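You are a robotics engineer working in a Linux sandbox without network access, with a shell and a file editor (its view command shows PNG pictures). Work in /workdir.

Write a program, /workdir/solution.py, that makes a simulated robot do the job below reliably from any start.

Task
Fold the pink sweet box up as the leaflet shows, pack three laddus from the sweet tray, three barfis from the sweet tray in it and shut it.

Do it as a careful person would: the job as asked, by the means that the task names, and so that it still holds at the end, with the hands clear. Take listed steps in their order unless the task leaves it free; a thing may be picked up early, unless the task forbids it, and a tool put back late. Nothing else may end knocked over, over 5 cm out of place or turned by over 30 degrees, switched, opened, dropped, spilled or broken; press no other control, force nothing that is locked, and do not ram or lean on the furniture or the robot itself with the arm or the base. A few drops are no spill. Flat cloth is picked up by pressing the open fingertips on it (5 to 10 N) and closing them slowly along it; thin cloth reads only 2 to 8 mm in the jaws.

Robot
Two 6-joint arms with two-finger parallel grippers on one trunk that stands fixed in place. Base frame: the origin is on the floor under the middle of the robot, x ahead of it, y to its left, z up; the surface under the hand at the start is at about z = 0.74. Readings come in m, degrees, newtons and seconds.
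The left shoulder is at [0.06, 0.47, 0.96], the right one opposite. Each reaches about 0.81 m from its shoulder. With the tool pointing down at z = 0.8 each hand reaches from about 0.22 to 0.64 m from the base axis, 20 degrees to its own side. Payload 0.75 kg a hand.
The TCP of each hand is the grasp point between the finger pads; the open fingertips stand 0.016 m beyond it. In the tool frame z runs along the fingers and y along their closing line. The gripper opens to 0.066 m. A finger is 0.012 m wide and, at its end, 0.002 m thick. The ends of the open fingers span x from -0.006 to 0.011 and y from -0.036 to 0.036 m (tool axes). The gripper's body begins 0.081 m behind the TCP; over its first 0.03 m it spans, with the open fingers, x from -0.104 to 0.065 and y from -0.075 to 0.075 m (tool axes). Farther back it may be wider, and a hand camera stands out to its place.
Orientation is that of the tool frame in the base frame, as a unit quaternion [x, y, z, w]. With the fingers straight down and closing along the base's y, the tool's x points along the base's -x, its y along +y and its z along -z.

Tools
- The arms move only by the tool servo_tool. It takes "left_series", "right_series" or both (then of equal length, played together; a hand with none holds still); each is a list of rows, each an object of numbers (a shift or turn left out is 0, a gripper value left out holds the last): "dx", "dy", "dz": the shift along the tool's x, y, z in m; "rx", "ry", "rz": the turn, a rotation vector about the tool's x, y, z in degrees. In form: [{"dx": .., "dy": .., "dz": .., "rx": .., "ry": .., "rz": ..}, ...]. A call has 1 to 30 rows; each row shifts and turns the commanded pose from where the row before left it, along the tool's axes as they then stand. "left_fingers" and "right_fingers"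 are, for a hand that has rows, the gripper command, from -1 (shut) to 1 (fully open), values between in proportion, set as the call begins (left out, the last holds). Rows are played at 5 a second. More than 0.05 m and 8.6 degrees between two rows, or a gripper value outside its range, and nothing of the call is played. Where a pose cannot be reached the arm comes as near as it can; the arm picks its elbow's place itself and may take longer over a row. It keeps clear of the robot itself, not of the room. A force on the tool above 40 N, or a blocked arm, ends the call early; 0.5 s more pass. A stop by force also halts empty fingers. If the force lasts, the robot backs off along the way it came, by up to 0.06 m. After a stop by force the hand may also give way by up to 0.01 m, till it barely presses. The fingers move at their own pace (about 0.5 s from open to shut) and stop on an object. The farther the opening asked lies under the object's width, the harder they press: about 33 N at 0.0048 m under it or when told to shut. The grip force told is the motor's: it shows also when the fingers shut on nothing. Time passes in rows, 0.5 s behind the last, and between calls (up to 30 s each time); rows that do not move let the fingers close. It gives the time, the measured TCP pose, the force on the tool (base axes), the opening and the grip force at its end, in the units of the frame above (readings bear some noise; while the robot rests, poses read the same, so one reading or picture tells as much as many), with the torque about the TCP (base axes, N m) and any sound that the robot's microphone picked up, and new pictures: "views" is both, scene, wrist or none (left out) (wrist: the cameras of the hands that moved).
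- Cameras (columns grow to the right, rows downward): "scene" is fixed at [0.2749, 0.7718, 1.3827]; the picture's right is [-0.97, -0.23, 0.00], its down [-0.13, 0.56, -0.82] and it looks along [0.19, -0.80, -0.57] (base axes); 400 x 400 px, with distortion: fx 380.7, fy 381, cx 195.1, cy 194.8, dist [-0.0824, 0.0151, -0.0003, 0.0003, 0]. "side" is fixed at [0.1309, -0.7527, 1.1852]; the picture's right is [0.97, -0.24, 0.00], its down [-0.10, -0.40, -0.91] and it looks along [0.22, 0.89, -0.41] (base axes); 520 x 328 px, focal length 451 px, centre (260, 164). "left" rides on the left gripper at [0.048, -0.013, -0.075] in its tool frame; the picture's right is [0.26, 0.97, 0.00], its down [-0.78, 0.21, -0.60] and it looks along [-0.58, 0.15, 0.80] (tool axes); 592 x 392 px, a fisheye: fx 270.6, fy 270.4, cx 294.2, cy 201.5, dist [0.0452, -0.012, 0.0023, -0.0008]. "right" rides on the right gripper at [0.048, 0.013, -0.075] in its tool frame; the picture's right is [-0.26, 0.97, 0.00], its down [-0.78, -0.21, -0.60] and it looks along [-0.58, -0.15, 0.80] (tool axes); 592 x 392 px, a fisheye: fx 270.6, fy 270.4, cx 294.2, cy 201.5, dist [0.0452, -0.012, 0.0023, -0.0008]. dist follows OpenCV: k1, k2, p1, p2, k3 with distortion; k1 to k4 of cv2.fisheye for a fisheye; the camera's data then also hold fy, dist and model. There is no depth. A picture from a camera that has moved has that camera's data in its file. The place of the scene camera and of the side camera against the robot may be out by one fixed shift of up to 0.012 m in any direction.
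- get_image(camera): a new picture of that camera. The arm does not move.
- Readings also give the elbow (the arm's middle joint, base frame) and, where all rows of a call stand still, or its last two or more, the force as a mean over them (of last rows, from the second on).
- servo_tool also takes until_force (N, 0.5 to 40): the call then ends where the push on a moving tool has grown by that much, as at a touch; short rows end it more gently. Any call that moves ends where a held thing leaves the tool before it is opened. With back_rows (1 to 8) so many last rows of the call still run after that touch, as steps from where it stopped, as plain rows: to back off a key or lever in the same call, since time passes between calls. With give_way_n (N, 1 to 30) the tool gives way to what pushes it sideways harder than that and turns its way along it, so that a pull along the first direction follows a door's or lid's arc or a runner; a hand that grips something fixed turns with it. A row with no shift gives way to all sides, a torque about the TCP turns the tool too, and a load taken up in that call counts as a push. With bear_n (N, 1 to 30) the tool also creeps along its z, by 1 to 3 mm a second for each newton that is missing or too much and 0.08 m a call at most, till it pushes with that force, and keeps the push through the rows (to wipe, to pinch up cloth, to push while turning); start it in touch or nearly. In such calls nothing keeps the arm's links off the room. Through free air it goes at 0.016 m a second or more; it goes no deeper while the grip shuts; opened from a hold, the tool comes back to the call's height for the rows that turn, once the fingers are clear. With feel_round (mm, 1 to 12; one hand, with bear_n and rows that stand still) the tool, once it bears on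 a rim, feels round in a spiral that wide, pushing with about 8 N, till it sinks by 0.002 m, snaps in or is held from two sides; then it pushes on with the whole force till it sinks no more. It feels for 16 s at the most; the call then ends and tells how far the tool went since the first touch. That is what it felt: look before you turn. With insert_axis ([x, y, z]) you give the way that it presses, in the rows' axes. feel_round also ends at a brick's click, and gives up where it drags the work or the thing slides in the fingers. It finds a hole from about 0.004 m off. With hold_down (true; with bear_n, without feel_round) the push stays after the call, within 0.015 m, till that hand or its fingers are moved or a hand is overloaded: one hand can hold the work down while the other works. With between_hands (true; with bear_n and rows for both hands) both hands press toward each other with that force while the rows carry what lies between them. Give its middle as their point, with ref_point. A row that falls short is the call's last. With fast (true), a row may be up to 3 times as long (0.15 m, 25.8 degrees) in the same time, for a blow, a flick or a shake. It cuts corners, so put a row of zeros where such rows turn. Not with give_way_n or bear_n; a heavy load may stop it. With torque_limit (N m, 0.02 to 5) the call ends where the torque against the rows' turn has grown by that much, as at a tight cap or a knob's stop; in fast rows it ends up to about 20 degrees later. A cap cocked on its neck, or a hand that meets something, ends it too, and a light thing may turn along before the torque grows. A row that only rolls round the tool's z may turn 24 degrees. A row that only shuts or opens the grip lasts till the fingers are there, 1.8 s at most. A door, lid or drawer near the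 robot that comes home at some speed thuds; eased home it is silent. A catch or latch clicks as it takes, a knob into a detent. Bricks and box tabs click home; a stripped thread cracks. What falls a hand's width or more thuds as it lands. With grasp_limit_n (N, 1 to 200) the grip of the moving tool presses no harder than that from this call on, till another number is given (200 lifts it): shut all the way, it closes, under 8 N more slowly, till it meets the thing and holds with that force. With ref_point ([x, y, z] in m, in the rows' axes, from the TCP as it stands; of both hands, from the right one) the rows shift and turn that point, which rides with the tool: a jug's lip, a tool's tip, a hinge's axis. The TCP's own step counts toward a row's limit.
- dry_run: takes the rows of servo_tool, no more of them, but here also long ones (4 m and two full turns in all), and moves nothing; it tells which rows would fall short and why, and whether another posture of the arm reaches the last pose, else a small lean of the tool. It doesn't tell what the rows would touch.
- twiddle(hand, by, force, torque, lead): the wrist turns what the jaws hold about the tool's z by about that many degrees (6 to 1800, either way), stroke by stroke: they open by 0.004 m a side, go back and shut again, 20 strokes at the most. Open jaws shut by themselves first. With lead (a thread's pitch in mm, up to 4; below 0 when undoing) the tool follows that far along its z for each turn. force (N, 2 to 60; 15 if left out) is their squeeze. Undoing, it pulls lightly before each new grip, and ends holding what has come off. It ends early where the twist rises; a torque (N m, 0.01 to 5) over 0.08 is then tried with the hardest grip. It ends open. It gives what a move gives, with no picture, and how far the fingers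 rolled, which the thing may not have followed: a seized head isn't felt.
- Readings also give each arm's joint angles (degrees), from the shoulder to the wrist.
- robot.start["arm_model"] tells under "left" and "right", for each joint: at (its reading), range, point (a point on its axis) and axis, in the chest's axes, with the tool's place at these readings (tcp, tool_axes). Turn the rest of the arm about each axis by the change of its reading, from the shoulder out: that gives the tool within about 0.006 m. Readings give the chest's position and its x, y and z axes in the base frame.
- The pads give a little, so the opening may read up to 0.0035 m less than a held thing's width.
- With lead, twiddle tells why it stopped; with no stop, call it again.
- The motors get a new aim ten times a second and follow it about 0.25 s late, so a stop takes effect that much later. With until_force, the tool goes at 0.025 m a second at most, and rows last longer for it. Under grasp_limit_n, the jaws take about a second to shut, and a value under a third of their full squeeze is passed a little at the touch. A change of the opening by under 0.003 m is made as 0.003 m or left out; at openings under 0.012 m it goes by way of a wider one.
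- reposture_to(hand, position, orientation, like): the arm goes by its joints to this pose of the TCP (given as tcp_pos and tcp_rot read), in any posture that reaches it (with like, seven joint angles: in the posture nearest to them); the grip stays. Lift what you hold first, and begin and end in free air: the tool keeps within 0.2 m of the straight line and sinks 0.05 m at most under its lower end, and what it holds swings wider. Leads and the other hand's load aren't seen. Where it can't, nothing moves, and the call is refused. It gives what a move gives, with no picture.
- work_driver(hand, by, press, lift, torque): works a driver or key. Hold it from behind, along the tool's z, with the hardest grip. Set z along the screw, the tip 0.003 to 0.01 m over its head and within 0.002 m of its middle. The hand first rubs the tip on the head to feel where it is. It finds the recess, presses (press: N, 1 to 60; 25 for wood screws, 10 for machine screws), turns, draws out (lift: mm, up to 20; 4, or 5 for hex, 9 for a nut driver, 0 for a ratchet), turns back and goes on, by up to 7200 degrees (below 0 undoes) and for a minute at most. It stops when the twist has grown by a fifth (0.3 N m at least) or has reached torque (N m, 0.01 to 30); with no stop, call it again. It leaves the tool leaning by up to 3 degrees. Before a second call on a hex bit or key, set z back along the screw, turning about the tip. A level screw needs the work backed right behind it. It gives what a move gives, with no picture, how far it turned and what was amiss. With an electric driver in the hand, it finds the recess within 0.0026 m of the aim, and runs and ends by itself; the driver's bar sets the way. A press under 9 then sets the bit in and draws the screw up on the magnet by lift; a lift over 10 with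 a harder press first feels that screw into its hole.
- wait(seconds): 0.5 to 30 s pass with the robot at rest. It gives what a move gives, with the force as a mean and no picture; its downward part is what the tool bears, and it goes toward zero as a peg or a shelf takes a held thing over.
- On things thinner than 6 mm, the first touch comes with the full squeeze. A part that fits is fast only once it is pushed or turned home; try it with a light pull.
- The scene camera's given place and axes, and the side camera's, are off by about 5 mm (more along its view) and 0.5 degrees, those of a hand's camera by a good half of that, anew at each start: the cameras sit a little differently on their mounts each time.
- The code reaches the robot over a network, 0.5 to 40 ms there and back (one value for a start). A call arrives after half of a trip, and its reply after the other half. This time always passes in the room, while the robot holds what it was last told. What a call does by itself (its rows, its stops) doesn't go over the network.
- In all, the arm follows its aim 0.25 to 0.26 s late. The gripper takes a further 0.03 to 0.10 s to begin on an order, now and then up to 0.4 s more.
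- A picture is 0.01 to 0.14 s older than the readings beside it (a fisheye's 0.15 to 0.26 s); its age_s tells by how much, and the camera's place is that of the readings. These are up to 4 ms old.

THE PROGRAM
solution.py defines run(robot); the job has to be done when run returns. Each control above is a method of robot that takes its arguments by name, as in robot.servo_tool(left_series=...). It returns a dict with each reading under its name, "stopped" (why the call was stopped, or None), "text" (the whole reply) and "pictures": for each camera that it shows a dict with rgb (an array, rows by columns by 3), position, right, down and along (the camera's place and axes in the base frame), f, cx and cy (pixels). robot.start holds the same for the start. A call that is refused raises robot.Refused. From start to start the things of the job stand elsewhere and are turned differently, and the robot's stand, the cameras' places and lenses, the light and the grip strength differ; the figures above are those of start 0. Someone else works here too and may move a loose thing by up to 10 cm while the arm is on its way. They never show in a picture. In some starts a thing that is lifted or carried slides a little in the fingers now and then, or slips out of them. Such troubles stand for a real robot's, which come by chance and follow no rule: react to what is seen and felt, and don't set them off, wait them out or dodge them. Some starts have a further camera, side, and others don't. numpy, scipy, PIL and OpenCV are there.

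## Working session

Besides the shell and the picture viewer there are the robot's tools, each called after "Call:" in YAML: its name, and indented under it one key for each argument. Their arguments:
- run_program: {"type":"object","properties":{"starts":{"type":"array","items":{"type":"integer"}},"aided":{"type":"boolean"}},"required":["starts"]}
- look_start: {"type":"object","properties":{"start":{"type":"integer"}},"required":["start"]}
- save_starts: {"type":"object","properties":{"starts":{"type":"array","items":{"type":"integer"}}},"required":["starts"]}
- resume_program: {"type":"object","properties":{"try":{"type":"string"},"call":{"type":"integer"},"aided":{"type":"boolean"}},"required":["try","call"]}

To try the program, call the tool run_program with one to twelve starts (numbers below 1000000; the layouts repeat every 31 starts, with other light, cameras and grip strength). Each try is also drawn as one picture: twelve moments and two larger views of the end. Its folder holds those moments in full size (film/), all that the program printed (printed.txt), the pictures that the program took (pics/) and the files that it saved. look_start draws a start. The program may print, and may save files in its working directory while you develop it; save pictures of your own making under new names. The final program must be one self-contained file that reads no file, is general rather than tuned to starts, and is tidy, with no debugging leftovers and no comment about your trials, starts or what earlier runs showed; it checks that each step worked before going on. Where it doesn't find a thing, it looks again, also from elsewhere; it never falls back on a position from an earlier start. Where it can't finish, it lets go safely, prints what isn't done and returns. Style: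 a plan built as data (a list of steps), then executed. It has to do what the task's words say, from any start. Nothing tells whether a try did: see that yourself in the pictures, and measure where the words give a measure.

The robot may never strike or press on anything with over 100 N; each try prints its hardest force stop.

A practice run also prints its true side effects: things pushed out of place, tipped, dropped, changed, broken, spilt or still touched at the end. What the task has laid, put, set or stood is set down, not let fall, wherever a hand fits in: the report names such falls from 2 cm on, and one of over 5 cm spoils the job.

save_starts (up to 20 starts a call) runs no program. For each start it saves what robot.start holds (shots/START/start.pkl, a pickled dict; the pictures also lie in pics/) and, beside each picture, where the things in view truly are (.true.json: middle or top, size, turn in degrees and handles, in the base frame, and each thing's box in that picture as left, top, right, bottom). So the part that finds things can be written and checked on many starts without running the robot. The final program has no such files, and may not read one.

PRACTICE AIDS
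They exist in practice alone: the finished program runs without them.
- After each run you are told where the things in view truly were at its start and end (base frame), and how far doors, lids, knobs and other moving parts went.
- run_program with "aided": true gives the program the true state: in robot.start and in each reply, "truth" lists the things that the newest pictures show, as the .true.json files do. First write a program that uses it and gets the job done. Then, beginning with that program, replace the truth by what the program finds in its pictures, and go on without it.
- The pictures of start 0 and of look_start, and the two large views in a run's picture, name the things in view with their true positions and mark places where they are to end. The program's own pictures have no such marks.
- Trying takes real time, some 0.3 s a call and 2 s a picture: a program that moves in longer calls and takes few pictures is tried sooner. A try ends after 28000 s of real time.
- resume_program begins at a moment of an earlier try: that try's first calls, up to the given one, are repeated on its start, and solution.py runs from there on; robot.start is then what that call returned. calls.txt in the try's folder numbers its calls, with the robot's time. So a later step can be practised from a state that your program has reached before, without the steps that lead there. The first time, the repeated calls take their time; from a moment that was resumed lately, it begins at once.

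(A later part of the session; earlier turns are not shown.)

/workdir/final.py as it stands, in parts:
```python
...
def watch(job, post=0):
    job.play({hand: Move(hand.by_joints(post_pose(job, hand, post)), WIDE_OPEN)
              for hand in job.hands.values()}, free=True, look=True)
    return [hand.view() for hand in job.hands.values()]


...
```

View /workdir/runs/067_start0/film.png

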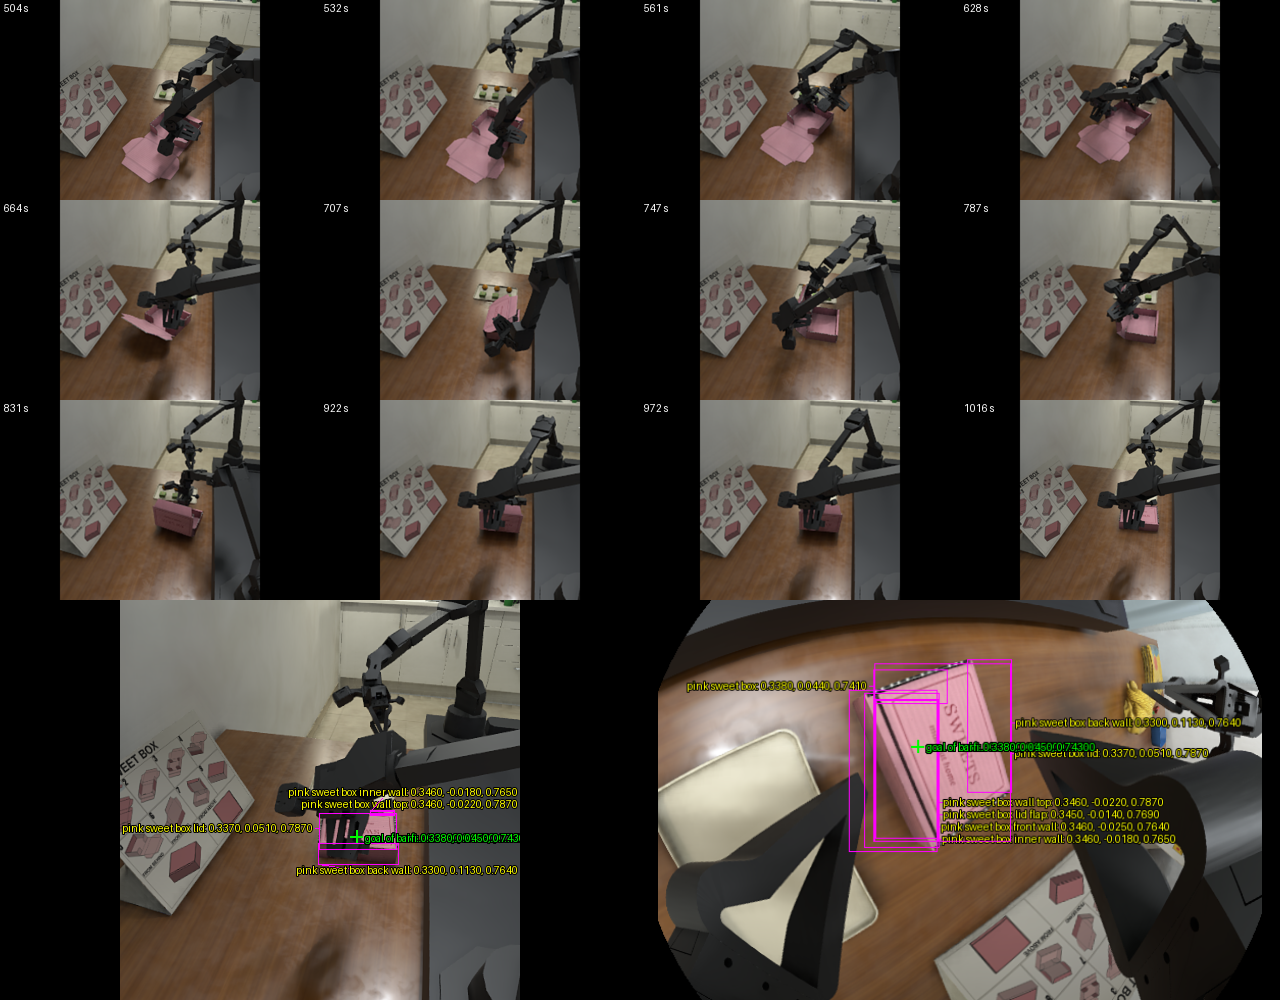

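```bash
cd /workdir; cut -c1-170 $(./last)/log.txt | sed -n '/^335/,$p' | awk '/=== 17/{s=1} /=== 20/{s=0} !s' | head -110; cat src/i_packing.py
```

```text
335 792s fold_flaps>flatten_wing>swing L19 e-0.1,-1.1,-0.3 F0,-2,1 o50.0/0 [314,93,741,-90] 
336 793s fold_flaps>flatten_wing L4 e1.0,-0.5,0.8 F-0,-2,1 o50.0/0  
337 795s fold_flaps>flatten_wing L6 e-1.4,3.2,0.2 F-5,-1,0 o49.6/0 [314,88,742,-88] wL102 
338 796s fold_flaps>flatten_wing L3 e-0.5,2.6,-0.0 F-3,3,-2 o29.6/0 [319,87,742,-89] wL116 
339 797s fold_flaps>flatten_wing L2 e-4.2,4.6,-0.1 F-5,-2,2 o23.7/1 [320,86,741,-89] wL126 
340 799s fold_flaps>flatten_wing L5 e-3.7,4.2,-0.5 F-3,-0,3 o3.3/33 [319,82,742,-87] wL172 
341 800s fold_flaps>flatten_wing L2 e-0.1,0.4,-0.3 F-2,-0,2 o3.3/34 R2 e-0.1,-0.4,0.0 F2,-3,2 o3.7/33 [319,83,742,-88] 
342 801s fold_flaps>let_go R2 e0.1,-0.5,-0.5 F1,-2,1 o59.9/0 [322,80,742,-86] wR106 
343 802s fold_flaps>let_go R4 e-0.7,0.0,-1.4 F-1,3,-3 o59.9/0 [322,79,742,-86] wR104 
344 807s fold_flaps>wait [323,79,741,-86] 
345 808s fold_flaps>let_go L2 e0.3,1.2,0.1 F-0,-2,2 o59.6/0 [323,78,741,-86] wL104 lid38 
346 810s fold_flaps>let_go L4 e0.2,1.2,-1.2 F-0,2,-3 o59.6/0  
347 813s check>inspect>watch L16 e-0.6,2.2,-1.3 F1,3,-1 o65.5/0 R16 e0.7,2.4,-1.7 F-2,2,-0 o65.9/0  
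   fit_box (325,80,-86.2) err 1.7,2.3,-0.2 m617 s0.92 wL 99/102.9 wR 97/103.5 tk 50/41.9 bk 41/? lid 37/? 3.9s
=== 15 pack laddu number 1 @347
348 821s bring>shift_box>take_wall>hover>swing L15 e2.2,0.5,-0.1 F-2,-1,0 o37.7/0  
    sight_box (327,80,-86.0) moved 2.7,-0.3,0.2 err 4.4,2.0,0.0 m111 s0.81
349 823s bring>shift_box>take_wall L8 e0.1,1.2,0.3 F0,1,1 o37.7/0  
350 824s bring>shift_box>take_wall>grip L3 e-1.6,0.6,-0.1 F-1,-0,2 o8.5/33 [327,79,742,-86] 
351 831s bring>shift_box L30 e-7.6,-20.3,1.5 F-4,-1,-0 o8.5/33 [328,52,743,-12] 
352 833s bring>shift_box L7 e0.8,0.7,2.7 F-5,-2,0 o8.5/33 [330,47,744,5] 
353 834s bring>shift_box>let_go L2 e1.1,-0.8,3.1 F-3,5,1 o30.3/0 [330,47,742,5] 
354 835s bring>shift_box>let_go L3 e1.1,1.2,-1.6 F-0,-1,-2 o30.3/0  
355 838s bring>inspect>watch L13 e-0.4,-0.7,0.3 F2,-1,-0 o65.9/0 R13 e0.4,-1.1,0.2 F2,1,-1 o65.9/0 [330,47,741,6] lid34 
   fit_box (329,49,5.6) err -0.7,2.4,-0.4 m479 s0.87 0.2s
356 841s pack>take_sweet>tray_views>swing R11 e0.2,-0.1,-0.6 F-2,-2,-0 o65.9/0  
    find laddu (461,-220,0.0)-0.7,2.3 (315,-223,0.0)3.4,2.8 (389,-220,0.0)1.5,3.5
    find barfi (461,-145,-6.0)1.2,0.9,-4 (313,-150,9.0)2.8,0.4,1 (387,-147,94.0)2.4,0.9,1
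357 845s pack>take_sweet>swing R16 e0.6,1.8,0.2 F2,2,-1 o55.9/0  
    fit laddu (315,-225,0.0) 3.4,1.3 0.81
358 847s pack>take_sweet R6 e-1.1,0.8,-1.6 F1,0,1 o55.9/0  
359 848s pack>take_sweet>grip R6 e-1.4,-0.8,-2.4 F-0,0,1 o34.4/2  
360 853s pack R22 e2.8,-1.1,2.3 F-2,-4,-0 o34.4/2  
    sight_box (329,50,4.6) moved -0.4,0.2,-0.9 err -1.1,2.6,-1.4 m77 s0.60
361 856s pack R7 e0.1,0.0,1.3 F1,1,1 o34.4/2  
362 857s pack R3 e0.4,-0.2,0.9 F1,1,2 o43.3/0 [329,47,741,5] 
363 858s pack>rise R4 e1.4,-0.5,-0.9 F0,0,-2 o43.3/0  
364 860s count_packed>hover>swing R5 e0.9,-1.8,-0.5 F3,3,-1 o65.9/0  
    sight_box (328,51,5.5) moved -0.5,1.8,0.8 err -0.6,4.4,0.5 m102 s0.89
    find laddu (386,-217,0.0)-1.5,7.3 (280,77,0.0)2.1,2.3
    find barfi (311,-146,-2.0)1.2,4.4,-10 (386,-145,100.0)0.9,2.7,7
=== 16 pack laddu number 2 @364
365 863s pack>take_sweet>tray_views>swing R14 e-0.8,-0.5,-1.0 F3,1,0 o65.9/0  
    find laddu (463,-219,0.0)1.1,2.7 (389,-220,0.0)1.5,3.5 (279,74,0.0)0.6,-1.1
    find barfi (461,-145,-2.0)1.2,0.9,0 (313,-150,8.0)3.2,0.4,0 (387,-147,0.0)2.4,0.9,-3
366 867s pack>take_sweet>swing R16 e1.5,0.6,1.2 F2,1,-0 o57.3/0  
    fit laddu (390,-223,0.0) 3.0,0.5 0.78
367 869s pack>take_sweet R6 e-0.2,0.8,-0.3 F2,0,2 o57.3/0  
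368 870s pack>take_sweet>grip R6 e-1.3,0.1,-1.8 F0,0,2 o33.7/4  
369 876s pack R23 e0.8,-0.2,3.3 F-4,-5,0 o33.3/4  
    sight_box (329,50,6.3) moved 1.0,-1.6,0.8 err 0.4,2.8,1.3 m69 s0.67
370 878s pack R7 e-0.5,-0.1,-2.1 F2,3,5 o34.0/6  
371 879s pack R3 e-1.0,-0.2,-4.4 F2,2,-1 o42.9/0 [333,47,741,6] 
372 880s pack>rise R4 e-0.4,-0.1,-3.6 F-0,-0,-2 o42.9/0  
373 882s count_packed>hover>swing R5 e1.1,-0.3,-2.8 F4,5,-1 o65.9/0  
    sight_box (332,52,5.9) moved 3.0,1.7,-0.4 err -0.6,4.5,-0.1 m109 s0.95
    find laddu (283,74,0.0)2.1,-0.7 (379,84,0.0)1.0,0.5
    find barfi (312,-144,-2.0)2.0,5.9,-10 (384,-146,2.0)-0.6,2.4,-1
=== 20 pack barfi number 3 @401
402 951s pack>take_sweet>tray_views>swing R14 e0.7,-0.7,-0.0 F4,3,-1 o65.9/0  
    find laddu (382,81,0.0)2.5,-1.3 (287,71,0.0)3.0,-0.9 (337,74,0.0)4.7,-1.2
    find barfi (460,-145,-6.0)1.5,1.9,-4 (294,32,92.0)3.8,0.5,-4 (387,42,2.0)3.4,1.0,-5
403 955s pack>take_sweet>swing R16 e0.2,0.2,-1.1 F2,1,1 o55.9/0  
    fit barfi (460,-147,-4.0) 0.7,0.4,-2 0.81
404 956s pack>take_sweet R6 e1.7,2.3,1.4 F1,0,1 o55.9/0  
405 958s pack>take_sweet>grip R6 e-0.2,-0.4,-1.2 F-0,1,3 o35.2/4  
406 962s pack R18 e-0.3,-2.1,0.5 F-1,-2,1 o34.8/4  
    sight_box (335,49,7.3) moved -0.5,-0.5,0.6 err -1.3,4.4,0.3 m73 s0.94
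407 964s pack R7 e0.5,0.6,1.3 F0,0,1 o34.8/4  
408 966s pack R3 e1.0,0.9,1.3 F-1,-1,1 o44.0/0  
409 967s pack>rise R4 e0.3,-1.7,-2.6 F-0,0,-1 o44.0/0  
410 968s count_packed>hover>swing R4 e0.7,-0.1,-1.3 F0,0,-2 o65.9/0  
    sight_box (336,50,6.7) moved 1.0,0.3,-0.6 err -0.3,4.7,-0.3 m113 s0.96
    find laddu (333,76,0.0)1.0,0.8 (287,72,0.0)2.9,0.3 (380,83,0.0)0.2,0.4
    find barfi (389,43,9.0)1.4,0.9,1 (289,34,0.0)0.9,2.0,-4 (339,37,10.0)1.0,1.5,2
=== 21 shut the box @410
411 970s shut_lid>stop_front>hover>swing R6 e1.3,-0.1,0.2 F3,2,-1 o58.8/0  
    sight_box (337,48,6.5) moved 0.8,-2.2,-0.2 err 0.6,2.5,-0.5 m105 s0.68
412 972s shut_lid>stop_front R6 e0.4,-2.5,-0.7 F-2,-3,1 o58.8/0 [336,46,741,6] 
413 974s shut_lid>hover>swing L7 e-0.5,-0.4,-0.6 F-1,-1,1 o65.9/0  lid38 
    sight_box (334,50,7.2) moved -2.6,2.8,0.7 err -2.0,4.4,1.2 m41 s0.55
414 975s shut_lid>hover L3 e0.8,-1.4,1.5 F1,-1,-3 o65.9/0  
415 977s shut_lid L5 e-1.0,-0.8,1.5 F-1,2,1 o65.9/0  bk40 
416 979s shut_lid L9 e-2.3,-2.2,-0.6 F-1,2,1 o65.9/0  lid47 bk72 beL88 
417 981s shut_lid L7 e-1.2,-0.2,-1.0 F-0,0,-1 o65.9/0  bk90 lid60 beL90 
418 985s shut_lid R15 e0.2,-0.9,-0.3 F-2,-2,1 o50.0/0  
419 987s shut_lid L7 e2.2,0.1,1.4 F1,5,-1 o65.9/0 R7 e1.9,-2.1,0.5 F-1,-7,1 o50.0/0 [339,44,741,7] tk114 bk83 lid67 beR89 
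420 988s shut_lid L3 e2.6,-1.6,3.2 F-2,7,6 o65.9/0 R3 e-2.3,1.5,0.2 F0,-4,-0 o50.0/0 [339,43,741,7] tk124 bk85 lid75 
421 989s shut_lid L2 e2.8,-2.3,4.3 F-1,5,7 o65.9/0 R2 e-3.3,2.8,0.9 F1,-3,0 o50.0/0  lid80 
422 990s shut_lid L3 e1.1,-0.4,-0.5 F0,-2,3 o65.9/0 R3 e-1.4,2.3,-1.2 F3,1,-1 o50.0/0 [338,44,741,7] tk92 lid84 
423 992s shut_lid L5 e0.7,1.3,-1.8 F-1,6,14 o65.9/0 [337,46,741,7] bk91 lid92 tk88 beR92 
424 997s shut_lid>wait [338,46,741,7] 
425 998s shut_lid>rise L2 e2.6,-2.1,1.9 F-0,-0,-1 o65.9/0 [338,45,741,7] bk87 
426 1000s shut_lid>rise L3 e1.7,0.4,1.3 F0,1,-2 o65.9/0 [338,44,741,7] 
427 1001s shut_lid>rise R2 e-1.0,1.5,-0.8 F-1,0,-2 o50.0/0  
428 1004s check>inspect>watch L14 e1.1,0.0,0.6 F2,-1,1 o65.9/0 R14 e-1.5,1.5,0.1 F2,2,0 o65.9/0  wL102 
   fit_box (338,47,6.9) err 0.2,2.8,-0.1 m495 s0.94 bk 87/? lid 93/92.5 1.7s
=== 22 put the tray back @428
429 1008s put_tray_back>tray_is_home>find_tray>tray_views>swing R11 e0.7,-2.1,0.2 F-2,-2,-1 o65.9/0  
    fit_tray (387,-186,91.3) moved 1.5,-0.1,-0.7 err 2.4,0.1,-0.7 m82 s0.67
430 1011s put_tray_back>tray_is_home>go_home>swing R9 e-0.8,1.0,-0.2 F2,1,-1 o65.9/0  
431 1014s tray_is_home>find_tray>tray_views>swing R11 e0.2,-0.4,0.9 F-3,-2,-0 o65.9/0  
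    fit_tray (388,-186,91.3) moved 0.4,0.3,-0.0 err 2.8,0.5,-0.7 m82 s0.67
432 1016s tray_is_home>go_home>swing R9 e0.1,1.0,-0.7 F4,3,0 o65.9/0  
END 432 1016s cpu 13 {'fr': 89, 'top': 85, 'in': 94, 'feL': 90, 'sL': 90, 'feR': 90, 'sR': 89, 'beL': 89, 'wL': 102, 'bk': 87, 'lid': 92, 'beR': 91, 'tk': 87, 'wR': 103}
# ----------------------------------------------------------------------- the tray and the sweets

TRAY_LEFT_LIMIT = -0.10
TRAY_POSTS = ((0.33, -0.15, 1.05), (0.28, -0.02, 1.08), (0.42, -0.24, 1.05))
RIM_SPOTS = [(x, y) for x in (-82, 82) for y in (-37, 37)] + [(0, -122), (0, 122)]
SLOTS = {'laddu': [mm(x, 30) for x in (-49, 49, 0)], 'barfi': [mm(x, -14) for x in (-49, 49, 0)]}
SWEET_LEAN, SWEET_GRIP, TRAVEL_HEIGHT = 18, 3, 0.057


def tray_views(job):
    for eye in TRAY_POSTS:
        target = np.array([0.42, -0.14, TABLE]) if job.tray is None else job.tray[:3, 3]
        job.right.swing(job.local(aimed(eye, target, 0)), opening=WIDE_OPEN, look=True)
        yield job.right.view()


def find_tray(job):
    for view in tray_views(job):
        pose = fit_tray(view, job.tray)
        if pose is not None:
            job.tray = pose
            return
    raise Trouble('the tray is not to be seen')


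def turned_like(pose, other):
    """The tray's pose, told with the one of its two ends ahead that is nearer to the other pose's."""
    return on_table(*pose[:2, 3], yaw_of(other) + wrap(yaw_of(pose) - yaw_of(other), 180))


def tray_route(job, goal):
    return [job.tray, *line(job.tray, turned_like(goal, job.tray), 0.008, 2.5)]


def shift_tray(job, goal):
    """Pinches the tray's rim and slides it to the goal."""
    hand, route = job.right, tray_route(job, goal)
    grips = [at(leaning(flip + (90 if x else 0)), mm(x, y, 7.5), tip())
             for (x, y), flip in product(RIM_SPOTS, (0, 180))]
    grip = max(grips, key=lambda pose: room(hand.name, [place @ pose for place in (*route[::3], route[-1])]))
    hand.point = tip()
    hand.swing(job.local(shifted(job.tray @ grip, UP * 0.07)), opening=0.034, look=True)
    fit = fit_edges([hand.view()], TRAY, job.tray, {}, {}, (16, 10, 6, 4))
    if not (is_good(fit) and is_near(fit.pose, job.tray, 0.012, 6)):
        raise Trouble('the tray is not where it was')
    job.tray = fit.pose
    hand.through([job.local(job.tray @ grip)], free=True)
    hand.grip(0.001, 0.008, 4, grasp_limit_n=200)
    route = tray_route(job, goal)
    hand.move([job.local(place @ grip) for place in route[1:]])
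    job.tray = route[-1]
    hand.let_go(0.025, 0.07)


def tray_is_aside(job):
    find_tray(job)
    go_home(job, job.right)
    return TRAY.points(job.tray, {})[:, 1].max() < TRAY_LEFT_LIMIT + 0.008


def put_tray_aside(job):
    find_tray(job)
    if job.tray_home is None:
        job.tray_home = job.tray
    if TRAY.points(job.tray, {})[:, 1].max() > TRAY_LEFT_LIMIT:
        x, y = job.tray[:2, 3]
        shift_tray(job, on_table(np.clip(x, 0.39, 0.44), min(y, TRAY_LEFT_LIMIT - 0.088), 90))


def tray_is_home(job):
    find_tray(job)
    go_home(job, job.right)
    return is_near(job.tray, turned_like(job.tray_home, job.tray), 0.02, 10)


def put_tray_back(job):
    """Pushes the box off the tray's place, if it stands on it, and slides the tray there."""
    if tray_is_home(job):
        return
    inspect(job)
    x, y, _ = np.concatenate([TRAY.points(job.local(pose), {}) for pose in tray_route(job, job.tray_home)]).T
    overlap = y[np.abs(x) < 0.11].max(initial=-1) + 0.085
    if overlap > 0 and job.angles['inner'] > 70:
        stop_front(job, job.right)
        job.right.through([shifted(job.right.goal(), Y * overlap)], 0.006)
        job.box = job.box @ frame(origin=Y * overlap)
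        job.right.through([shifted(job.right.goal(), mm(0, -20, 60))])
        inspect(job)
    shift_tray(job, job.tray_home)


def is_in_box(job, sweet):
    return (np.abs(job.local(sweet.pose)[:2, 3]) < INSIDE + 0.008).all()


def count_packed(job, kind):
    """Looks into the box and counts the sweets of this kind."""
    hand = job.right
    hand.point = tip()
    hover(job, hand, hand.at(leaning(90, 0, -SWEET_LEAN), mm(0, -25, 135)), WIDE_OPEN)
    view = hand.view()
    sweets = [sweet for each in KINDS for sweet in find_sweets(view, each) if is_in_box(job, sweet)]
    job.packed = [(sweet.kind, job.local(sweet.pose)[:2, 3]) for sweet in sweets]
    return sum(sweet.kind == kind for sweet in sweets)


def free_slot(job, kind):
    taken = np.array([place for _, place in job.packed] + [(1, 1)])
    spare = list(grid((-0.05, 0.05), (-0.02, 0.034), step=0.006))
    return max(SLOTS[kind] + SLOTS['barfi'] + SLOTS['laddu'] + spare,
               key=lambda slot: min(length(taken - slot).min(), 0.039))


def grasp_on(sweet, spin):
    """The hand's pose on a sweet, in the sweet's frame; the hand leans back from its own x."""
    kind, axes = KINDS[sweet.kind], rotation(UP * (spin - 90)) @ leaning(90, 0, -SWEET_LEAN)
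    return at(axes, UP * kind.height / 2 + axes[:, 2] * (kind.height / 2 - kind.grip) / cos(SWEET_LEAN), tip())


def choose_spin(job, sweet, others):
    """The way to take a sweet that the arm reaches, with room for the fingers and little turning."""
    obstacles = np.concatenate([BOX.points(job.box, job.angles)]
                               + [put(other.pose, KINDS[other.kind].hull) for other in others])

    def merit(spin):
        pose = sweet.pose @ grasp_on(sweet, spin)
        fingers = put(pose, np.r_[finger_surface(-1, 0.056), finger_surface(1, 0.056), HAND_BODY])
        clearance = cKDTree(obstacles).query(fingers)[0].min() / MM - 8
        turn = wrap(yaw_of(sweet.pose) + spin - yaw_of(job.box) - 90)
        return min(room('right', [pose]), clearance, 3) - abs(turn) / 90

    return max(range(0, 360, 90 if sweet.kind == 'barfi' else 15), key=merit)


def take_sweet(job, kind):
    """Takes a sweet that is not yet packed; returns the hand's pose on it, its x along the sweet's Y."""
    hand = job.right
    for view in tray_views(job):
        sweets = [sweet for each in KINDS for sweet in find_sweets(view, each) if not is_in_box(job, sweet)]
        wanted = [sweet for sweet in sweets if sweet.kind == kind]
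        if wanted:
            break
    else:
        raise Trouble(f'no {kind} is to be seen')
    sweet = min(wanted, key=lambda one: length(gap(one.pose, job.box)[:2]))
    grasp = grasp_on(sweet, choose_spin(job, sweet, [other for other in sweets if other is not sweet]))
    hand.point = tip()
    hand.swing(job.local(shifted(sweet.pose @ grasp, UP * 0.06)), opening=0.056, look=True)
    seen, share = fit_sweet(hand.view(), kind, sweet.pose[:3, 3])
    step = gap(sweet.pose, seen.pose)
    if share < 0.5 or length(step[:2]) > 0.015:
        raise Trouble(f'the {kind} is not where it was')
    turn = wrap(step[5], 90) if kind == 'barfi' else 0
    pose = job.local(shifted(sweet.pose @ frame(rotation(UP * turn)), step[:3]) @ grasp)
    hand.through([shifted(pose, UP * 0.04), pose], 0.012, free=True)
    hand.grip(0.016, 0.05, 6, grasp_limit_n=SWEET_GRIP)
    return grasp_on(sweet, 90)


def pack(job, kind):
    hand = job.right
    grasp = take_sweet(job, kind)
    width = hand.reading('opening')
    place = shifted(grasp, np.r_[free_slot(job, kind), CARD])
    hand.through([shifted(hand.goal(), UP * (TRAVEL_HEIGHT - TRAY_FLOOR)),
                  shifted(place, UP * (TRAVEL_HEIGHT - CARD))], 0.018, free=True, holding=True, look=True)
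    hand.check_hold(0.7 * width)
    sight_box(job, hand)
    hand.through([shifted(place, UP * (TRAVEL_HEIGHT - CARD)), place], holding=True)
    hand.stay(3, opening=width + 0.009)
    hand.rise(0.07)
```

```bash
cd /workdir && ./stub "tries=3"
```

```text
(no output)
```

Call:
run_program:
  starts: [1,2,3,4]
  aided: true

```text
start 1: the program ran to its end; ended at 994 s after 456 calls; force stops 0; side effects: sw tray was pushed out of place; picture: runs/068_start1/film.png
truly, at the start (base frame, m): pink sweet box middle [0.369, 0.205, 0.741], turned -86.0 degrees; laddu middle [0.444, -0.122, 0.76], turned -69.0 degrees; pink sweet box inside top [0.37, 0.205, 0.743], turned -86.0 degrees; laddu middle [0.509, -0.084, 0.76], turned -109.0 degrees; laddu middle [0.573, -0.046, 0.76], turned -149.0 degrees; barfi middle [0.47, -0.019, 0.754], turned 122.0 degrees; barfi middle [0.534, 0.02, 0.754], turned 117.0 degrees; barfi middle [0.405, -0.057, 0.754], turned 127.0 degrees; pink sweet box right front ear middle [0.284, 0.084, 0.741], turned to -0.0 degrees (shut 90.0, open 0.0); pink sweet box front wall middle [0.277, 0.198, 0.741], turned to -0.0 degrees (shut 90.0, open 0.0); pink sweet box right side middle [0.378, 0.092, 0.741], turned to 0.0 degrees (shut 90.0, open 0.0); pink sweet box wall top middle [0.251, 0.196, 0.741], turned to -0.0 degrees (shut 90.0, open 0.0); pink sweet box inner wall middle [0.226, 0.194, 0.741], turned to 0.0 degrees (shut 90.0, open 0.0); pink sweet box right back ear middle [0.468, 0.099, 0.741], turned to 0.0 degrees (shut 90.0, open 0.0); sweet tray middle [0.489, -0.051, 0.747], turned 121.0 degrees; pink sweet box back wall middle [0.46, 0.212, 0.741], turned to -0.0 degrees (shut 90.0, open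 0.0)
truly, at the end (base frame, m): pink sweet box middle [0.326, 0.053, 0.742], turned 5.0 degrees; laddu middle [0.366, -0.221, 0.76], turned -96.0 degrees; pink sweet box inside top [0.326, 0.055, 0.743], turned 5.0 degrees; laddu middle [0.446, -0.198, 0.76], turned -126.0 degrees; laddu middle [0.521, -0.178, 0.76], turned -165.0 degrees; barfi middle [0.428, -0.128, 0.754], turned 101.0 degrees; barfi middle [0.502, -0.114, 0.754], turned 92.0 degrees; barfi middle [0.361, -0.147, 0.754], turned 99.0 degrees; pink sweet box wall top middle [0.332, -0.013, 0.787], turned to 84.3 degrees (shut 90.0, open 0.0); pink sweet box inner wall middle [0.332, -0.009, 0.765], turned to 94.7 degrees (shut 90.0, open 0.0); pink sweet box front wall middle [0.332, -0.016, 0.764], turned to 89.4 degrees (shut 90.0, open 0.0); pink sweet box right front ear middle [0.395, -0.007, 0.764], turned to 89.6 degrees (shut 90.0, open 0.0); pink sweet box left front ear middle [0.27, -0.018, 0.763], turned to 89.6 degrees (shut 90.0, open 0.0); pink sweet box right side middle [0.417, 0.061, 0.764], turned to 89.7 degrees (shut 90.0, open 0.0); pink sweet box left side middle [0.235, 0.045, 0.764], turned to 91.4 degrees (shut 90.0, open 0.0); pink sweet box right back ear middle [0.386, 0.122, 0.764], turned to 95.8 degrees (shut 90.0, open 0.0)
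truly, parts that move: pink sweet box right front ear turns from 90 (shut) to 0 (open) degrees: -0 at the start, -8.8 to 139.8 on the way, 89.6 at the end; pink sweet box front wall turns from 90 (shut) to 0 (open) degrees: -0 at the start, -0 to 90.6 on the way, 89.4 at the end; pink sweet box right side turns from 90 (shut) to 0 (open) degrees: 0 at the start, 0 to 138.6 on the way, 89.7 at the end; pink sweet box wall top turns from 90 (shut) to 0 (open) degrees: -0 at the start, -0 to 94.9 on the way, 84.3 at the end; pink sweet box inner wall turns from 90 (shut) to 0 (open) degrees: 0 at the start, 0 to 109.9 on the way, 94.7 at the end; pink sweet box right back ear turns from 90 (shut) to 0 (open) degrees: 0 at the start, -8.8 to 164.5 on the way, 95.8 at the end; pink sweet box back wall turns from 90 (shut) to 0 (open) degrees: -0 at the start, -0.6 to 87 on the way, 39.5 at the end; pink sweet box left side turns from 90 (shut) to 0 (open) degrees: 0 at the start, 0 to 140.9 on the way, 91.4 at the end
Could not pack laddu number 1: it found no way there; nothing moved.
Not done: pack laddu number 1; pack laddu number 2; pack laddu number 3; pack barfi number 1; pack barfi number 2; pack barfi number 3; shut the box; put the tray back

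start 2: the program ran to its end; ended at 1108 s after 463 calls; force stops 0; side effects: none; picture: runs/068_start2/film.png
truly, at the start (base frame, m): pink sweet box middle [0.403, 0.171, 0.741], turned -54.0 degrees; laddu middle [0.553, -0.127, 0.76], turned -110.0 degrees; pink sweet box inside top [0.404, 0.172, 0.743], turned -54.0 degrees; laddu middle [0.527, -0.197, 0.76], turned -70.0 degrees; laddu middle [0.501, -0.268, 0.76], turned -30.0 degrees; barfi middle [0.429, -0.241, 0.754], turned 166.0 degrees; barfi middle [0.455, -0.171, 0.754], turned 161.0 degrees; barfi middle [0.481, -0.1, 0.754], turned 156.0 degrees; pink sweet box wall top middle [0.308, 0.102, 0.741], turned to -0.0 degrees (shut 90.0, open 0.0); pink sweet box right front ear middle [0.394, 0.024, 0.741], turned to -0.0 degrees (shut 90.0, open 0.0); pink sweet box front wall middle [0.329, 0.117, 0.741], turned to -0.0 degrees (shut 90.0, open 0.0); pink sweet box inner wall middle [0.287, 0.087, 0.741], turned to 0.0 degrees (shut 90.0, open 0.0); pink sweet box right side middle [0.47, 0.079, 0.741], turned to 0.0 degrees (shut 90.0, open 0.0); pink sweet box left front ear middle [0.26, 0.208, 0.741], turned to -0.0 degrees (shut 90.0, open 0.0); pink sweet box left side middle [0.336, 0.264, 0.741], turned to 0.0 degrees (shut 90.0, open 0.0); pink sweet box right back ear middle [0.544, 0.133, 0.741], turned to 0.0 degrees (shut 90.0, open 0.0)
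truly, at the end (base frame, m): pink sweet box middle [0.324, 0.044, 0.741], turned 7.0 degrees; laddu middle [0.273, 0.068, 0.759], turned -92.0 degrees; pink sweet box inside top [0.324, 0.046, 0.743], turned 7.0 degrees; laddu middle [0.368, 0.078, 0.759], turned -131.0 degrees; laddu middle [0.321, 0.076, 0.759], turned -171.0 degrees; barfi middle [0.276, 0.023, 0.753], turned 96.0 degrees; barfi middle [0.377, 0.039, 0.753], turned 97.0 degrees; barfi middle [0.327, 0.033, 0.753], turned 96.0 degrees; pink sweet box wall top middle [0.332, -0.021, 0.787], turned to 84.7 degrees (shut 90.0, open 0.0); pink sweet box lid flap middle [0.331, -0.013, 0.77], turned to 87.3 degrees (shut 90.0, open 0.0); pink sweet box front wall middle [0.332, -0.025, 0.764], turned to 89.4 degrees (shut 90.0, open 0.0); pink sweet box left front ear middle [0.269, -0.028, 0.764], turned to 89.6 degrees (shut 90.0, open 0.0); pink sweet box inner wall middle [0.331, -0.018, 0.765], turned to 94.4 degrees (shut 90.0, open 0.0); pink sweet box lid middle [0.323, 0.051, 0.787], turned to 92.1 degrees (shut 90.0, open 0.0); pink sweet box right front ear middle [0.394, -0.014, 0.764], turned to 89.6 degrees (shut 90.0, open 0.0); pink sweet box left lid wing middle [0.241, 0.039, 0.771], turned to 102.3 degrees (shut 90.0, open 0.0)
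truly, parts that move: pink sweet box wall top turns from 90 (shut) to 0 (open) degrees: -0 at the start, -0 to 94.4 on the way, 84.7 at the end; pink sweet box right front ear turns from 90 (shut) to 0 (open) degrees: -0 at the start, -14.7 to 138.4 on the way, 89.6 at the end; pink sweet box front wall turns from 90 (shut) to 0 (open) degrees: -0 at the start, -0 to 91 on the way, 89.4 at the end; pink sweet box inner wall turns from 90 (shut) to 0 (open) degrees: 0 at the start, 0 to 116 on the way, 94.4 at the end; pink sweet box right side turns from 90 (shut) to 0 (open) degrees: 0 at the start, 0 to 141.5 on the way, 89.6 at the end; pink sweet box left front ear turns from 90 (shut) to 0 (open) degrees: -0 at the start, -11.8 to 146.6 on the way, 89.6 at the end; pink sweet box left side turns from 90 (shut) to 0 (open) degrees: 0 at the start, 0 to 140.1 on the way, 88.8 at the end; pink sweet box right back ear turns from 90 (shut) to 0 (open) degrees: 0 at the start, -14.7 to 155.3 on the way, 89.4 at the end
The box is folded, packed and shut.

start 3: the program ran to its end; ended at 985 s after 411 calls; force stops 1, the hardest at 40 N; side effects: none; picture: runs/068_start3/film.png
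truly, at the start (base frame, m): pink sweet box middle [0.38, 0.217, 0.741], turned -98.0 degrees; laddu middle [0.331, -0.057, 0.76], turned -104.0 degrees; pink sweet box inside top [0.381, 0.216, 0.743], turned -98.0 degrees; laddu middle [0.405, -0.062, 0.76], turned -144.0 degrees; laddu middle [0.48, -0.067, 0.76], turned 176.0 degrees; barfi middle [0.485, 0.009, 0.754], turned 82.0 degrees; barfi middle [0.411, 0.014, 0.754], turned 87.0 degrees; barfi middle [0.336, 0.019, 0.754], turned 92.0 degrees; sweet tray middle [0.408, -0.024, 0.747], turned 86.0 degrees; pink sweet box back wall middle [0.47, 0.204, 0.741], turned to -0.0 degrees (shut 90.0, open 0.0); pink sweet box left side middle [0.395, 0.33, 0.741], turned to 0.0 degrees (shut 90.0, open 0.0); pink sweet box left back ear middle [0.485, 0.317, 0.741], turned to 0.0 degrees (shut 90.0, open 0.0); pink sweet box front wall middle [0.289, 0.229, 0.741], turned to -0.0 degrees (shut 90.0, open 0.0); pink sweet box lid middle [0.556, 0.193, 0.741], turned to -0.0 degrees (shut 90.0, open 0.0); pink sweet box right side middle [0.364, 0.104, 0.741], turned to 0.0 degrees (shut 90.0, open 0.0); pink sweet box right back ear middle [0.455, 0.092, 0.741], turned to 0.0 degrees (shut 90.0, open 0.0)
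truly, at the end (base frame, m): pink sweet box middle [0.318, 0.156, 0.741], turned 8.0 degrees; laddu middle [0.263, 0.182, 0.759], turned -93.0 degrees; pink sweet box inside top [0.318, 0.158, 0.743], turned 8.0 degrees; laddu middle [0.36, 0.194, 0.759], turned -131.0 degrees; laddu middle [0.313, 0.186, 0.759], turned -173.0 degrees; barfi middle [0.268, 0.144, 0.753], turned 93.0 degrees; barfi middle [0.37, 0.154, 0.753], turned 100.0 degrees; barfi middle [0.318, 0.138, 0.753], turned 99.0 degrees; pink sweet box lid middle [0.317, 0.163, 0.786], turned to 93.1 degrees (shut 90.0, open 0.0); pink sweet box back wall middle [0.309, 0.226, 0.764], turned to 87.3 degrees (shut 90.0, open 0.0); pink sweet box right back ear middle [0.375, 0.231, 0.764], turned to 89.4 degrees (shut 90.0, open 0.0); pink sweet box left back ear middle [0.244, 0.213, 0.764], turned to 89.4 degrees (shut 90.0, open 0.0); pink sweet box right lid wing middle [0.4, 0.172, 0.77], turned to 102.7 degrees (shut 90.0, open 0.0); pink sweet box left lid wing middle [0.235, 0.15, 0.77], turned to 102.3 degrees (shut 90.0, open 0.0); pink sweet box right side middle [0.409, 0.169, 0.764], turned to 89.5 degrees (shut 90.0, open 0.0); pink sweet box wall top middle [0.327, 0.091, 0.787], turned to 86.5 degrees (shut 90.0, open 0.0)
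truly, parts that move: pink sweet box back wall turns from 90 (shut) to 0 (open) degrees: -0 at the start, -0.7 to 90.7 on the way, 87.3 at the end; pink sweet box left side turns from 90 (shut) to 0 (open) degrees: 0 at the start, 0 to 141.4 on the way, 90.1 at the end; pink sweet box left back ear turns from 90 (shut) to 0 (open) degrees: 0 at the start, -14.6 to 147 on the way, 89.4 at the end; pink sweet box front wall turns from 90 (shut) to 0 (open) degrees: -0 at the start, -0 to 90.7 on the way, 89.4 at the end; pink sweet box lid turns from 90 (shut) to 0 (open) degrees: -0 at the start, -0.4 to 93.1 on the way, 93.1 at the end; pink sweet box right side turns from 90 (shut) to 0 (open) degrees: 0 at the start, 0 to 141 on the way, 89.5 at the end; pink sweet box right back ear turns from 90 (shut) to 0 (open) degrees: 0 at the start, -13.7 to 159.6 on the way, 89.4 at the end; pink sweet box wall top turns from 90 (shut) to 0 (open) degrees: -0 at the start, -0 to 94 on the way, 86.5 at the end
The box is folded, packed and shut.

start 4: the program ran to its end; ended at 921 s after 386 calls; force stops 0; side effects: sw tray was pushed out of place; picture: runs/068_start4/film.png
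truly, at the start (base frame, m): pink sweet box middle [0.465, 0.113, 0.741], turned -7.0 degrees; laddu middle [0.505, -0.147, 0.76], turned 24.0 degrees; pink sweet box inside top [0.465, 0.115, 0.743], turned -7.0 degrees; laddu middle [0.577, -0.168, 0.76], turned 64.0 degrees; laddu middle [0.433, -0.125, 0.76], turned -16.0 degrees; barfi middle [0.555, -0.241, 0.754], turned -100.0 degrees; barfi middle [0.411, -0.198, 0.754], turned -110.0 degrees; barfi middle [0.483, -0.219, 0.754], turned -105.0 degrees; pink sweet box left side middle [0.351, 0.127, 0.741], turned to 0.0 degrees (shut 90.0, open 0.0); pink sweet box left front ear middle [0.34, 0.034, 0.741], turned to -0.0 degrees (shut 90.0, open 0.0); pink sweet box front wall middle [0.453, 0.022, 0.741], turned to -0.0 degrees (shut 90.0, open 0.0); pink sweet box left back ear middle [0.363, 0.218, 0.741], turned to 0.0 degrees (shut 90.0, open 0.0); pink sweet box wall top middle [0.45, -0.004, 0.741], turned to -0.0 degrees (shut 90.0, open 0.0); pink sweet box inner wall middle [0.447, -0.029, 0.741], turned to 0.0 degrees (shut 90.0, open 0.0); sweet tray middle [0.494, -0.183, 0.747], turned -106.0 degrees; pink sweet box back wall middle [0.476, 0.204, 0.741], turned to -0.0 degrees (shut 90.0, open 0.0)
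truly, at the end (base frame, m): pink sweet box middle [0.329, 0.038, 0.741], turned 3.0 degrees; laddu middle [0.446, -0.162, 0.76], turned 33.0 degrees; pink sweet box inside top [0.329, 0.04, 0.743], turned 3.0 degrees; laddu middle [0.519, -0.17, 0.76], turned 74.0 degrees; laddu middle [0.372, -0.155, 0.76], turned -7.0 degrees; barfi middle [0.509, -0.238, 0.754], turned -85.0 degrees; barfi middle [0.359, -0.234, 0.754], turned -95.0 degrees; barfi middle [0.434, -0.236, 0.754], turned -90.0 degrees; pink sweet box lid flap middle [0.325, 0.1, 0.91], turned to 53.3 degrees (shut 90.0, open 0.0); pink sweet box wall top middle [0.333, -0.028, 0.787], turned to 88.5 degrees (shut 90.0, open 0.0); pink sweet box inner wall middle [0.333, -0.024, 0.765], turned to 90.6 degrees (shut 90.0, open 0.0); pink sweet box front wall middle [0.333, -0.031, 0.764], turned to 89.4 degrees (shut 90.0, open 0.0); pink sweet box lid middle [0.323, 0.127, 0.839], turned to 49.8 degrees (shut 90.0, open 0.0); pink sweet box right front ear middle [0.396, -0.024, 0.764], turned to 89.6 degrees (shut 90.0, open 0.0); pink sweet box left front ear middle [0.271, -0.031, 0.763], turned to 89.6 degrees (shut 90.0, open 0.0); pink sweet box right lid wing middle [0.407, 0.115, 0.839], turned to 103.3 degrees (shut 90.0, open 0.0)
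truly, parts that move: pink sweet box left side turns from 90 (shut) to 0 (open) degrees: 0 at the start, 0 to 142.4 on the way, 91.6 at the end; pink sweet box left front ear turns from 90 (shut) to 0 (open) degrees: -0 at the start, -17.9 to 148 on the way, 89.6 at the end; pink sweet box front wall turns from 90 (shut) to 0 (open) degrees: -0 at the start, -0 to 90.7 on the way, 89.4 at the end; pink sweet box left back ear turns from 90 (shut) to 0 (open) degrees: 0 at the start, -17.9 to 155.9 on the way, 91.1 at the end; pink sweet box wall top turns from 90 (shut) to 0 (open) degrees: -0 at the start, -0 to 97.4 on the way, 88.5 at the end; pink sweet box inner wall turns from 90 (shut) to 0 (open) degrees: 0 at the start, 0 to 110.4 on the way, 90.6 at the end; pink sweet box back wall turns from 90 (shut) to 0 (open) degrees: -0 at the start, -0.3 to 87.3 on the way, 48.6 at the end; pink sweet box left lid wing turns from 90 (shut) to 0 (open) degrees: 0 at the start, 0 to 172 on the way, 102.7 at the end
Could not pack laddu number 1: a pose is out of reach.
Not done: pack laddu number 1; pack laddu number 2; pack laddu number 3; pack barfi number 1; pack barfi number 2; pack barfi number 3; shut the box; put the tray back
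```

```bash
cd /workdir; ls -d runs/* | tail -5
```

```text
runs/067_start0
runs/068_start1
runs/068_start2
runs/068_start3
runs/068_start4
```

```bash
cd /workdir && cat > tb <<'E'
#!/bin/bash
# troubles and repeated steps of runs matching $1
for d in /workdir/runs/$1*; do echo "## $(basename $d) $(grep -a '^END' $d/log.txt | cut -c1-22)"; awk '/^=== /{s=$2} /!!|REFUSED|Error|stopped|heard.*thud/{if($0!~/held thing left.*/||s!=12) print s": "$0}' $d/log.txt | grep -av "^[0-9]*: [0-9]* .*'stopped'" | cut -c1-${2:-170}; done
E
chmod +x tb; ./tb 068
```

```text
## 068_start1 END 427 993s cpu 33 {'
12: !! TROUBLE a pose is out of reach fold_front>lock_front
15: !! TROUBLE a pose is out of reach bring>shift_box>let_go
15: REFUSED reposture_to stand_back>renew it found no way there; nothing moved
15: REFUSED reposture_to stand_back>renew it found no way there; nothing moved
15: REFUSED reposture_to stand_back>renew it found no way there; nothing moved
15: REFUSED reposture_to stand_back>renew it found no way there; nothing moved
15: REFUSED reposture_to inspect>watch>renew it found no way there; nothing moved
15: REFUSED reposture_to stand_back>renew it found no way there; nothing moved
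15: REFUSED reposture_to stand_back>renew it found no way there; nothing moved
15: REFUSED reposture_to stand_back>renew it found no way there; nothing moved
15: REFUSED reposture_to stand_back>renew it found no way there; nothing moved
15: REFUSED reposture_to pack>take_sweet>tray_views>swing>renew it found no way there; nothing moved
15: REFUSED reposture_to stand_back>renew it found no way there; nothing moved
15: REFUSED reposture_to stand_back>renew it found no way there; nothing moved
15: REFUSED reposture_to stand_back>renew it found no way there; nothing moved
15: REFUSED reposture_to stand_back>renew it found no way there; nothing moved
15: REFUSED reposture_to inspect>watch>renew it found no way there; nothing moved
15: REFUSED reposture_to stand_back>renew it found no way there; nothing moved
15: REFUSED reposture_to stand_back>renew it found no way there; nothing moved
15: REFUSED reposture_to stand_back>renew it found no way there; nothing moved
15: REFUSED reposture_to stand_back>renew it found no way there; nothing moved
15: REFUSED reposture_to pack>take_sweet>tray_views>swing>renew it found no way there; nothing moved
15: REFUSED reposture_to stand_back>renew it found no way there; nothing moved
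15: REFUSED reposture_to stand_back>renew it found no way there; nothing moved
15: REFUSED reposture_to stand_back>renew it found no way there; nothing moved
15: REFUSED reposture_to stand_back>renew it found no way there; nothing moved
15: REFUSED reposture_to inspect>watch>renew it found no way there; nothing moved
15: REFUSED reposture_to stand_back>renew it found no way there; nothing moved
15: REFUSED reposture_to stand_back>renew it found no way there; nothing moved
15: REFUSED reposture_to stand_back>renew it found no way there; nothing moved
15: REFUSED reposture_to stand_back>renew it found no way there; nothing moved
## 068_start2 END 463 1108s cpu 36 {
12: !! TROUBLE the right hand does not hold what it should fold_front>roll_front>check_hold
## 068_start3 END 411 985s cpu 34 {'
3: !! TROUBLE stopped in row 11 (left hand): the force on the tool passed its limit at 40 N (the readings are from after the stop); the commanded pose is now the measured
## 068_start4 END 386 921s cpu 35 {'
14: !! TROUBLE the box is not where it was fold_flaps>raise_lid>clasp>hover>sight_box
15: !! TROUBLE the box is not where it was bring>shift_box>take_wall>hover>sight_box
15: !! TROUBLE the box is not where it was count_packed>hover>sight_box
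15: !! TROUBLE a pose is out of reach bring>shift_box>take_wall>hover>swing
15: !! TROUBLE a pose is out of reach bring>shift_box>take_wall>hover>swing
```

```bash
cd /workdir && cat > ar <<'E'
#!/bin/bash
# ar RUN pattern before after : log lines round the first matches
d=$(ls -d /workdir/runs/$1* | head -1)
grep -a -m ${5:-1} -B${3:-8} -A${4:-4} "$2" $d/log.txt | sed 's/ o0.0\/2[0-9]//g; s/inspect>watch.*o6[0-9.]*\/0/watch/; s/hand out of reach, appro[a-z]*/ OOR/' | cut -c1-${6:-230}
E
chmod +x ar; ./ar 068_start1 "TROUBLE.*lock_front" 8 18; echo; ./ar 068_start1 "TROUBLE.*let_go" 12 3
```

```text
306 710s fold_front R12 e-14.0,3.8,-1.4 F-4,-3,7 o8.5/31 [373,63,741,-21] 
307 713s fold_front>lock_front>hover>swing L10 e-0.5,2.4,0.9 F-1,1,-1  
    sight_box (377,59,-21.5) moved -1.3,0.3,4.5 err 3.8,-4.3,-0.5 m140 s0.67
308 714s fold_front>lock_front>hover L3 e0.8,1.1,-0.1 F-1,3,0  
309 715s fold_front>lock_front L4 e0.7,0.7,-0.5 F1,-0,1  
310 717s fold_front>lock_front R3 e-13.9,3.7,-1.3 F-4,-3,8 o8.7/10 [373,64,741,-21] 
311 719s fold_front>lock_front L8 e0.8,0.4,4.3 F-2,2,29 [373,63,742,-21] 
312 721s fold_front>lock_front R3 e-13.2,3.2,-0.8 F0,0,1 o50.3/0 [373,64,742,-21] in84 {'right  OOR': "row 1 (row 1: the arm can't take that pose from this posture; short by 0.0 m and 3.0 degrees)"}
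!! TROUBLE a pose is out of reach fold_front>lock_front
313 722s stand_back>renew  
314 723s stand_back>renew [373,63,742,-21] 
315 724s stand_back L2 e-0.0,-0.5,0.1 F-2,1,-0  
316 724s stand_back>let_go L2 e0.2,-0.6,0.4 F-1,1,-1  
317 726s stand_back>let_go L3 e1.3,0.5,0.3 F2,-2,-1  
318 727s stand_back R2 e-0.0,0.0,1.6 F-1,-4,-0 o50.3/0  
319 728s stand_back>let_go R2 e0.5,1.3,1.4 F1,2,0 o62.2/0  
320 729s stand_back>let_go R3 e-0.6,-0.3,-5.2 F-0,0,-2 o62.2/0  
321 733s watch  
   fit_box (377,60,-21.5) err 4.4,-2.8,-0.5 m500 s0.88 0.1s
322 734s check>watch  
   fit_box (377,59,-21.5) err 4.1,-3.7,-0.5 m507 s0.84 fr 79/89.4 top 79/94.8 in 91/84.3 1.0s
=== 13 fold up the back wall @322
323 738s bring>shift_box>take_wall>hover>swing L13 e-1.7,-1.0,-0.0 F-4,2,0 o37.6/0  
    sight_box (381,63,-21.2) moved 4.3,3.5,0.3 err 8.4,-0.2,-0.2 m137 s0.91
324 740s bring>shift_box>take_wall>hover L3 e1.0,1.2,0.7 F1,0,0 o37.6/0  
325 742s bring>shift_box>take_wall L8 e1.7,1.1,-1.7 F0,0,2 o37.6/0  
326 743s bring>shift_box>take_wall>grip L3 e1.2,0.6,-2.1 F2,-1,4 o8.4/31 [375,68,742,-21] in86 

419 968s fold_flaps>let_go L4 e-1.1,-0.7,-1.3 F1,3,-2 o60.1/0  wL103 
420 972s check>watch  
   fit_box (321,84,-87.6) err 5.9,-3.4,-0.6 m638 s0.89 wL 100/102.9 wR 98/103.5 tk 44/41.8 bk 42/? lid 37/? 3.5s
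=== 15 pack laddu number 1 @420
421 979s bring>shift_box>take_wall>hover>swing L15 e1.4,1.3,-0.0 F-1,-0,0 o37.9/0  
    sight_box (324,83,-87.4) moved 3.4,-0.5,0.3 err 9.3,-3.8,-0.4 m96 s0.82
422 981s bring>shift_box>take_wall L8 e-0.8,-1.5,-0.6 F1,0,1 o37.9/0  
423 982s bring>shift_box>take_wall>grip L3 e-1.1,-1.5,-1.3 F-3,-2,4 o8.4/31 [319,87,741,-87] in96 
424 989s bring>shift_box L30 e-9.6,-22.9,1.9 F-4,-2,0 o8.4/31 [324,60,744,-14] 
425 991s bring>shift_box L8 e0.9,0.7,2.3 F-4,-2,0 o8.4/31 [326,53,745,5] 
426 992s bring>shift_box>let_go L2 e0.8,-0.9,2.4 F-3,4,1 o30.4/0 [326,53,742,5] 
427 993s bring>shift_box>let_go L3 e2.4,-1.3,-56.4 F2,-2,-0 o30.4/0  {'left  OOR': 'row 1 (row 1: the arm would meet the other arm; short by 0.031 m and 1.0 degrees)'}
!! TROUBLE a pose is out of reach bring>shift_box>let_go
REFUSED reposture_to stand_back>renew it found no way there; nothing moved
REFUSED reposture_to stand_back>renew it found no way there; nothing moved
REFUSED reposture_to stand_back>renew it found no way there; nothing moved
```

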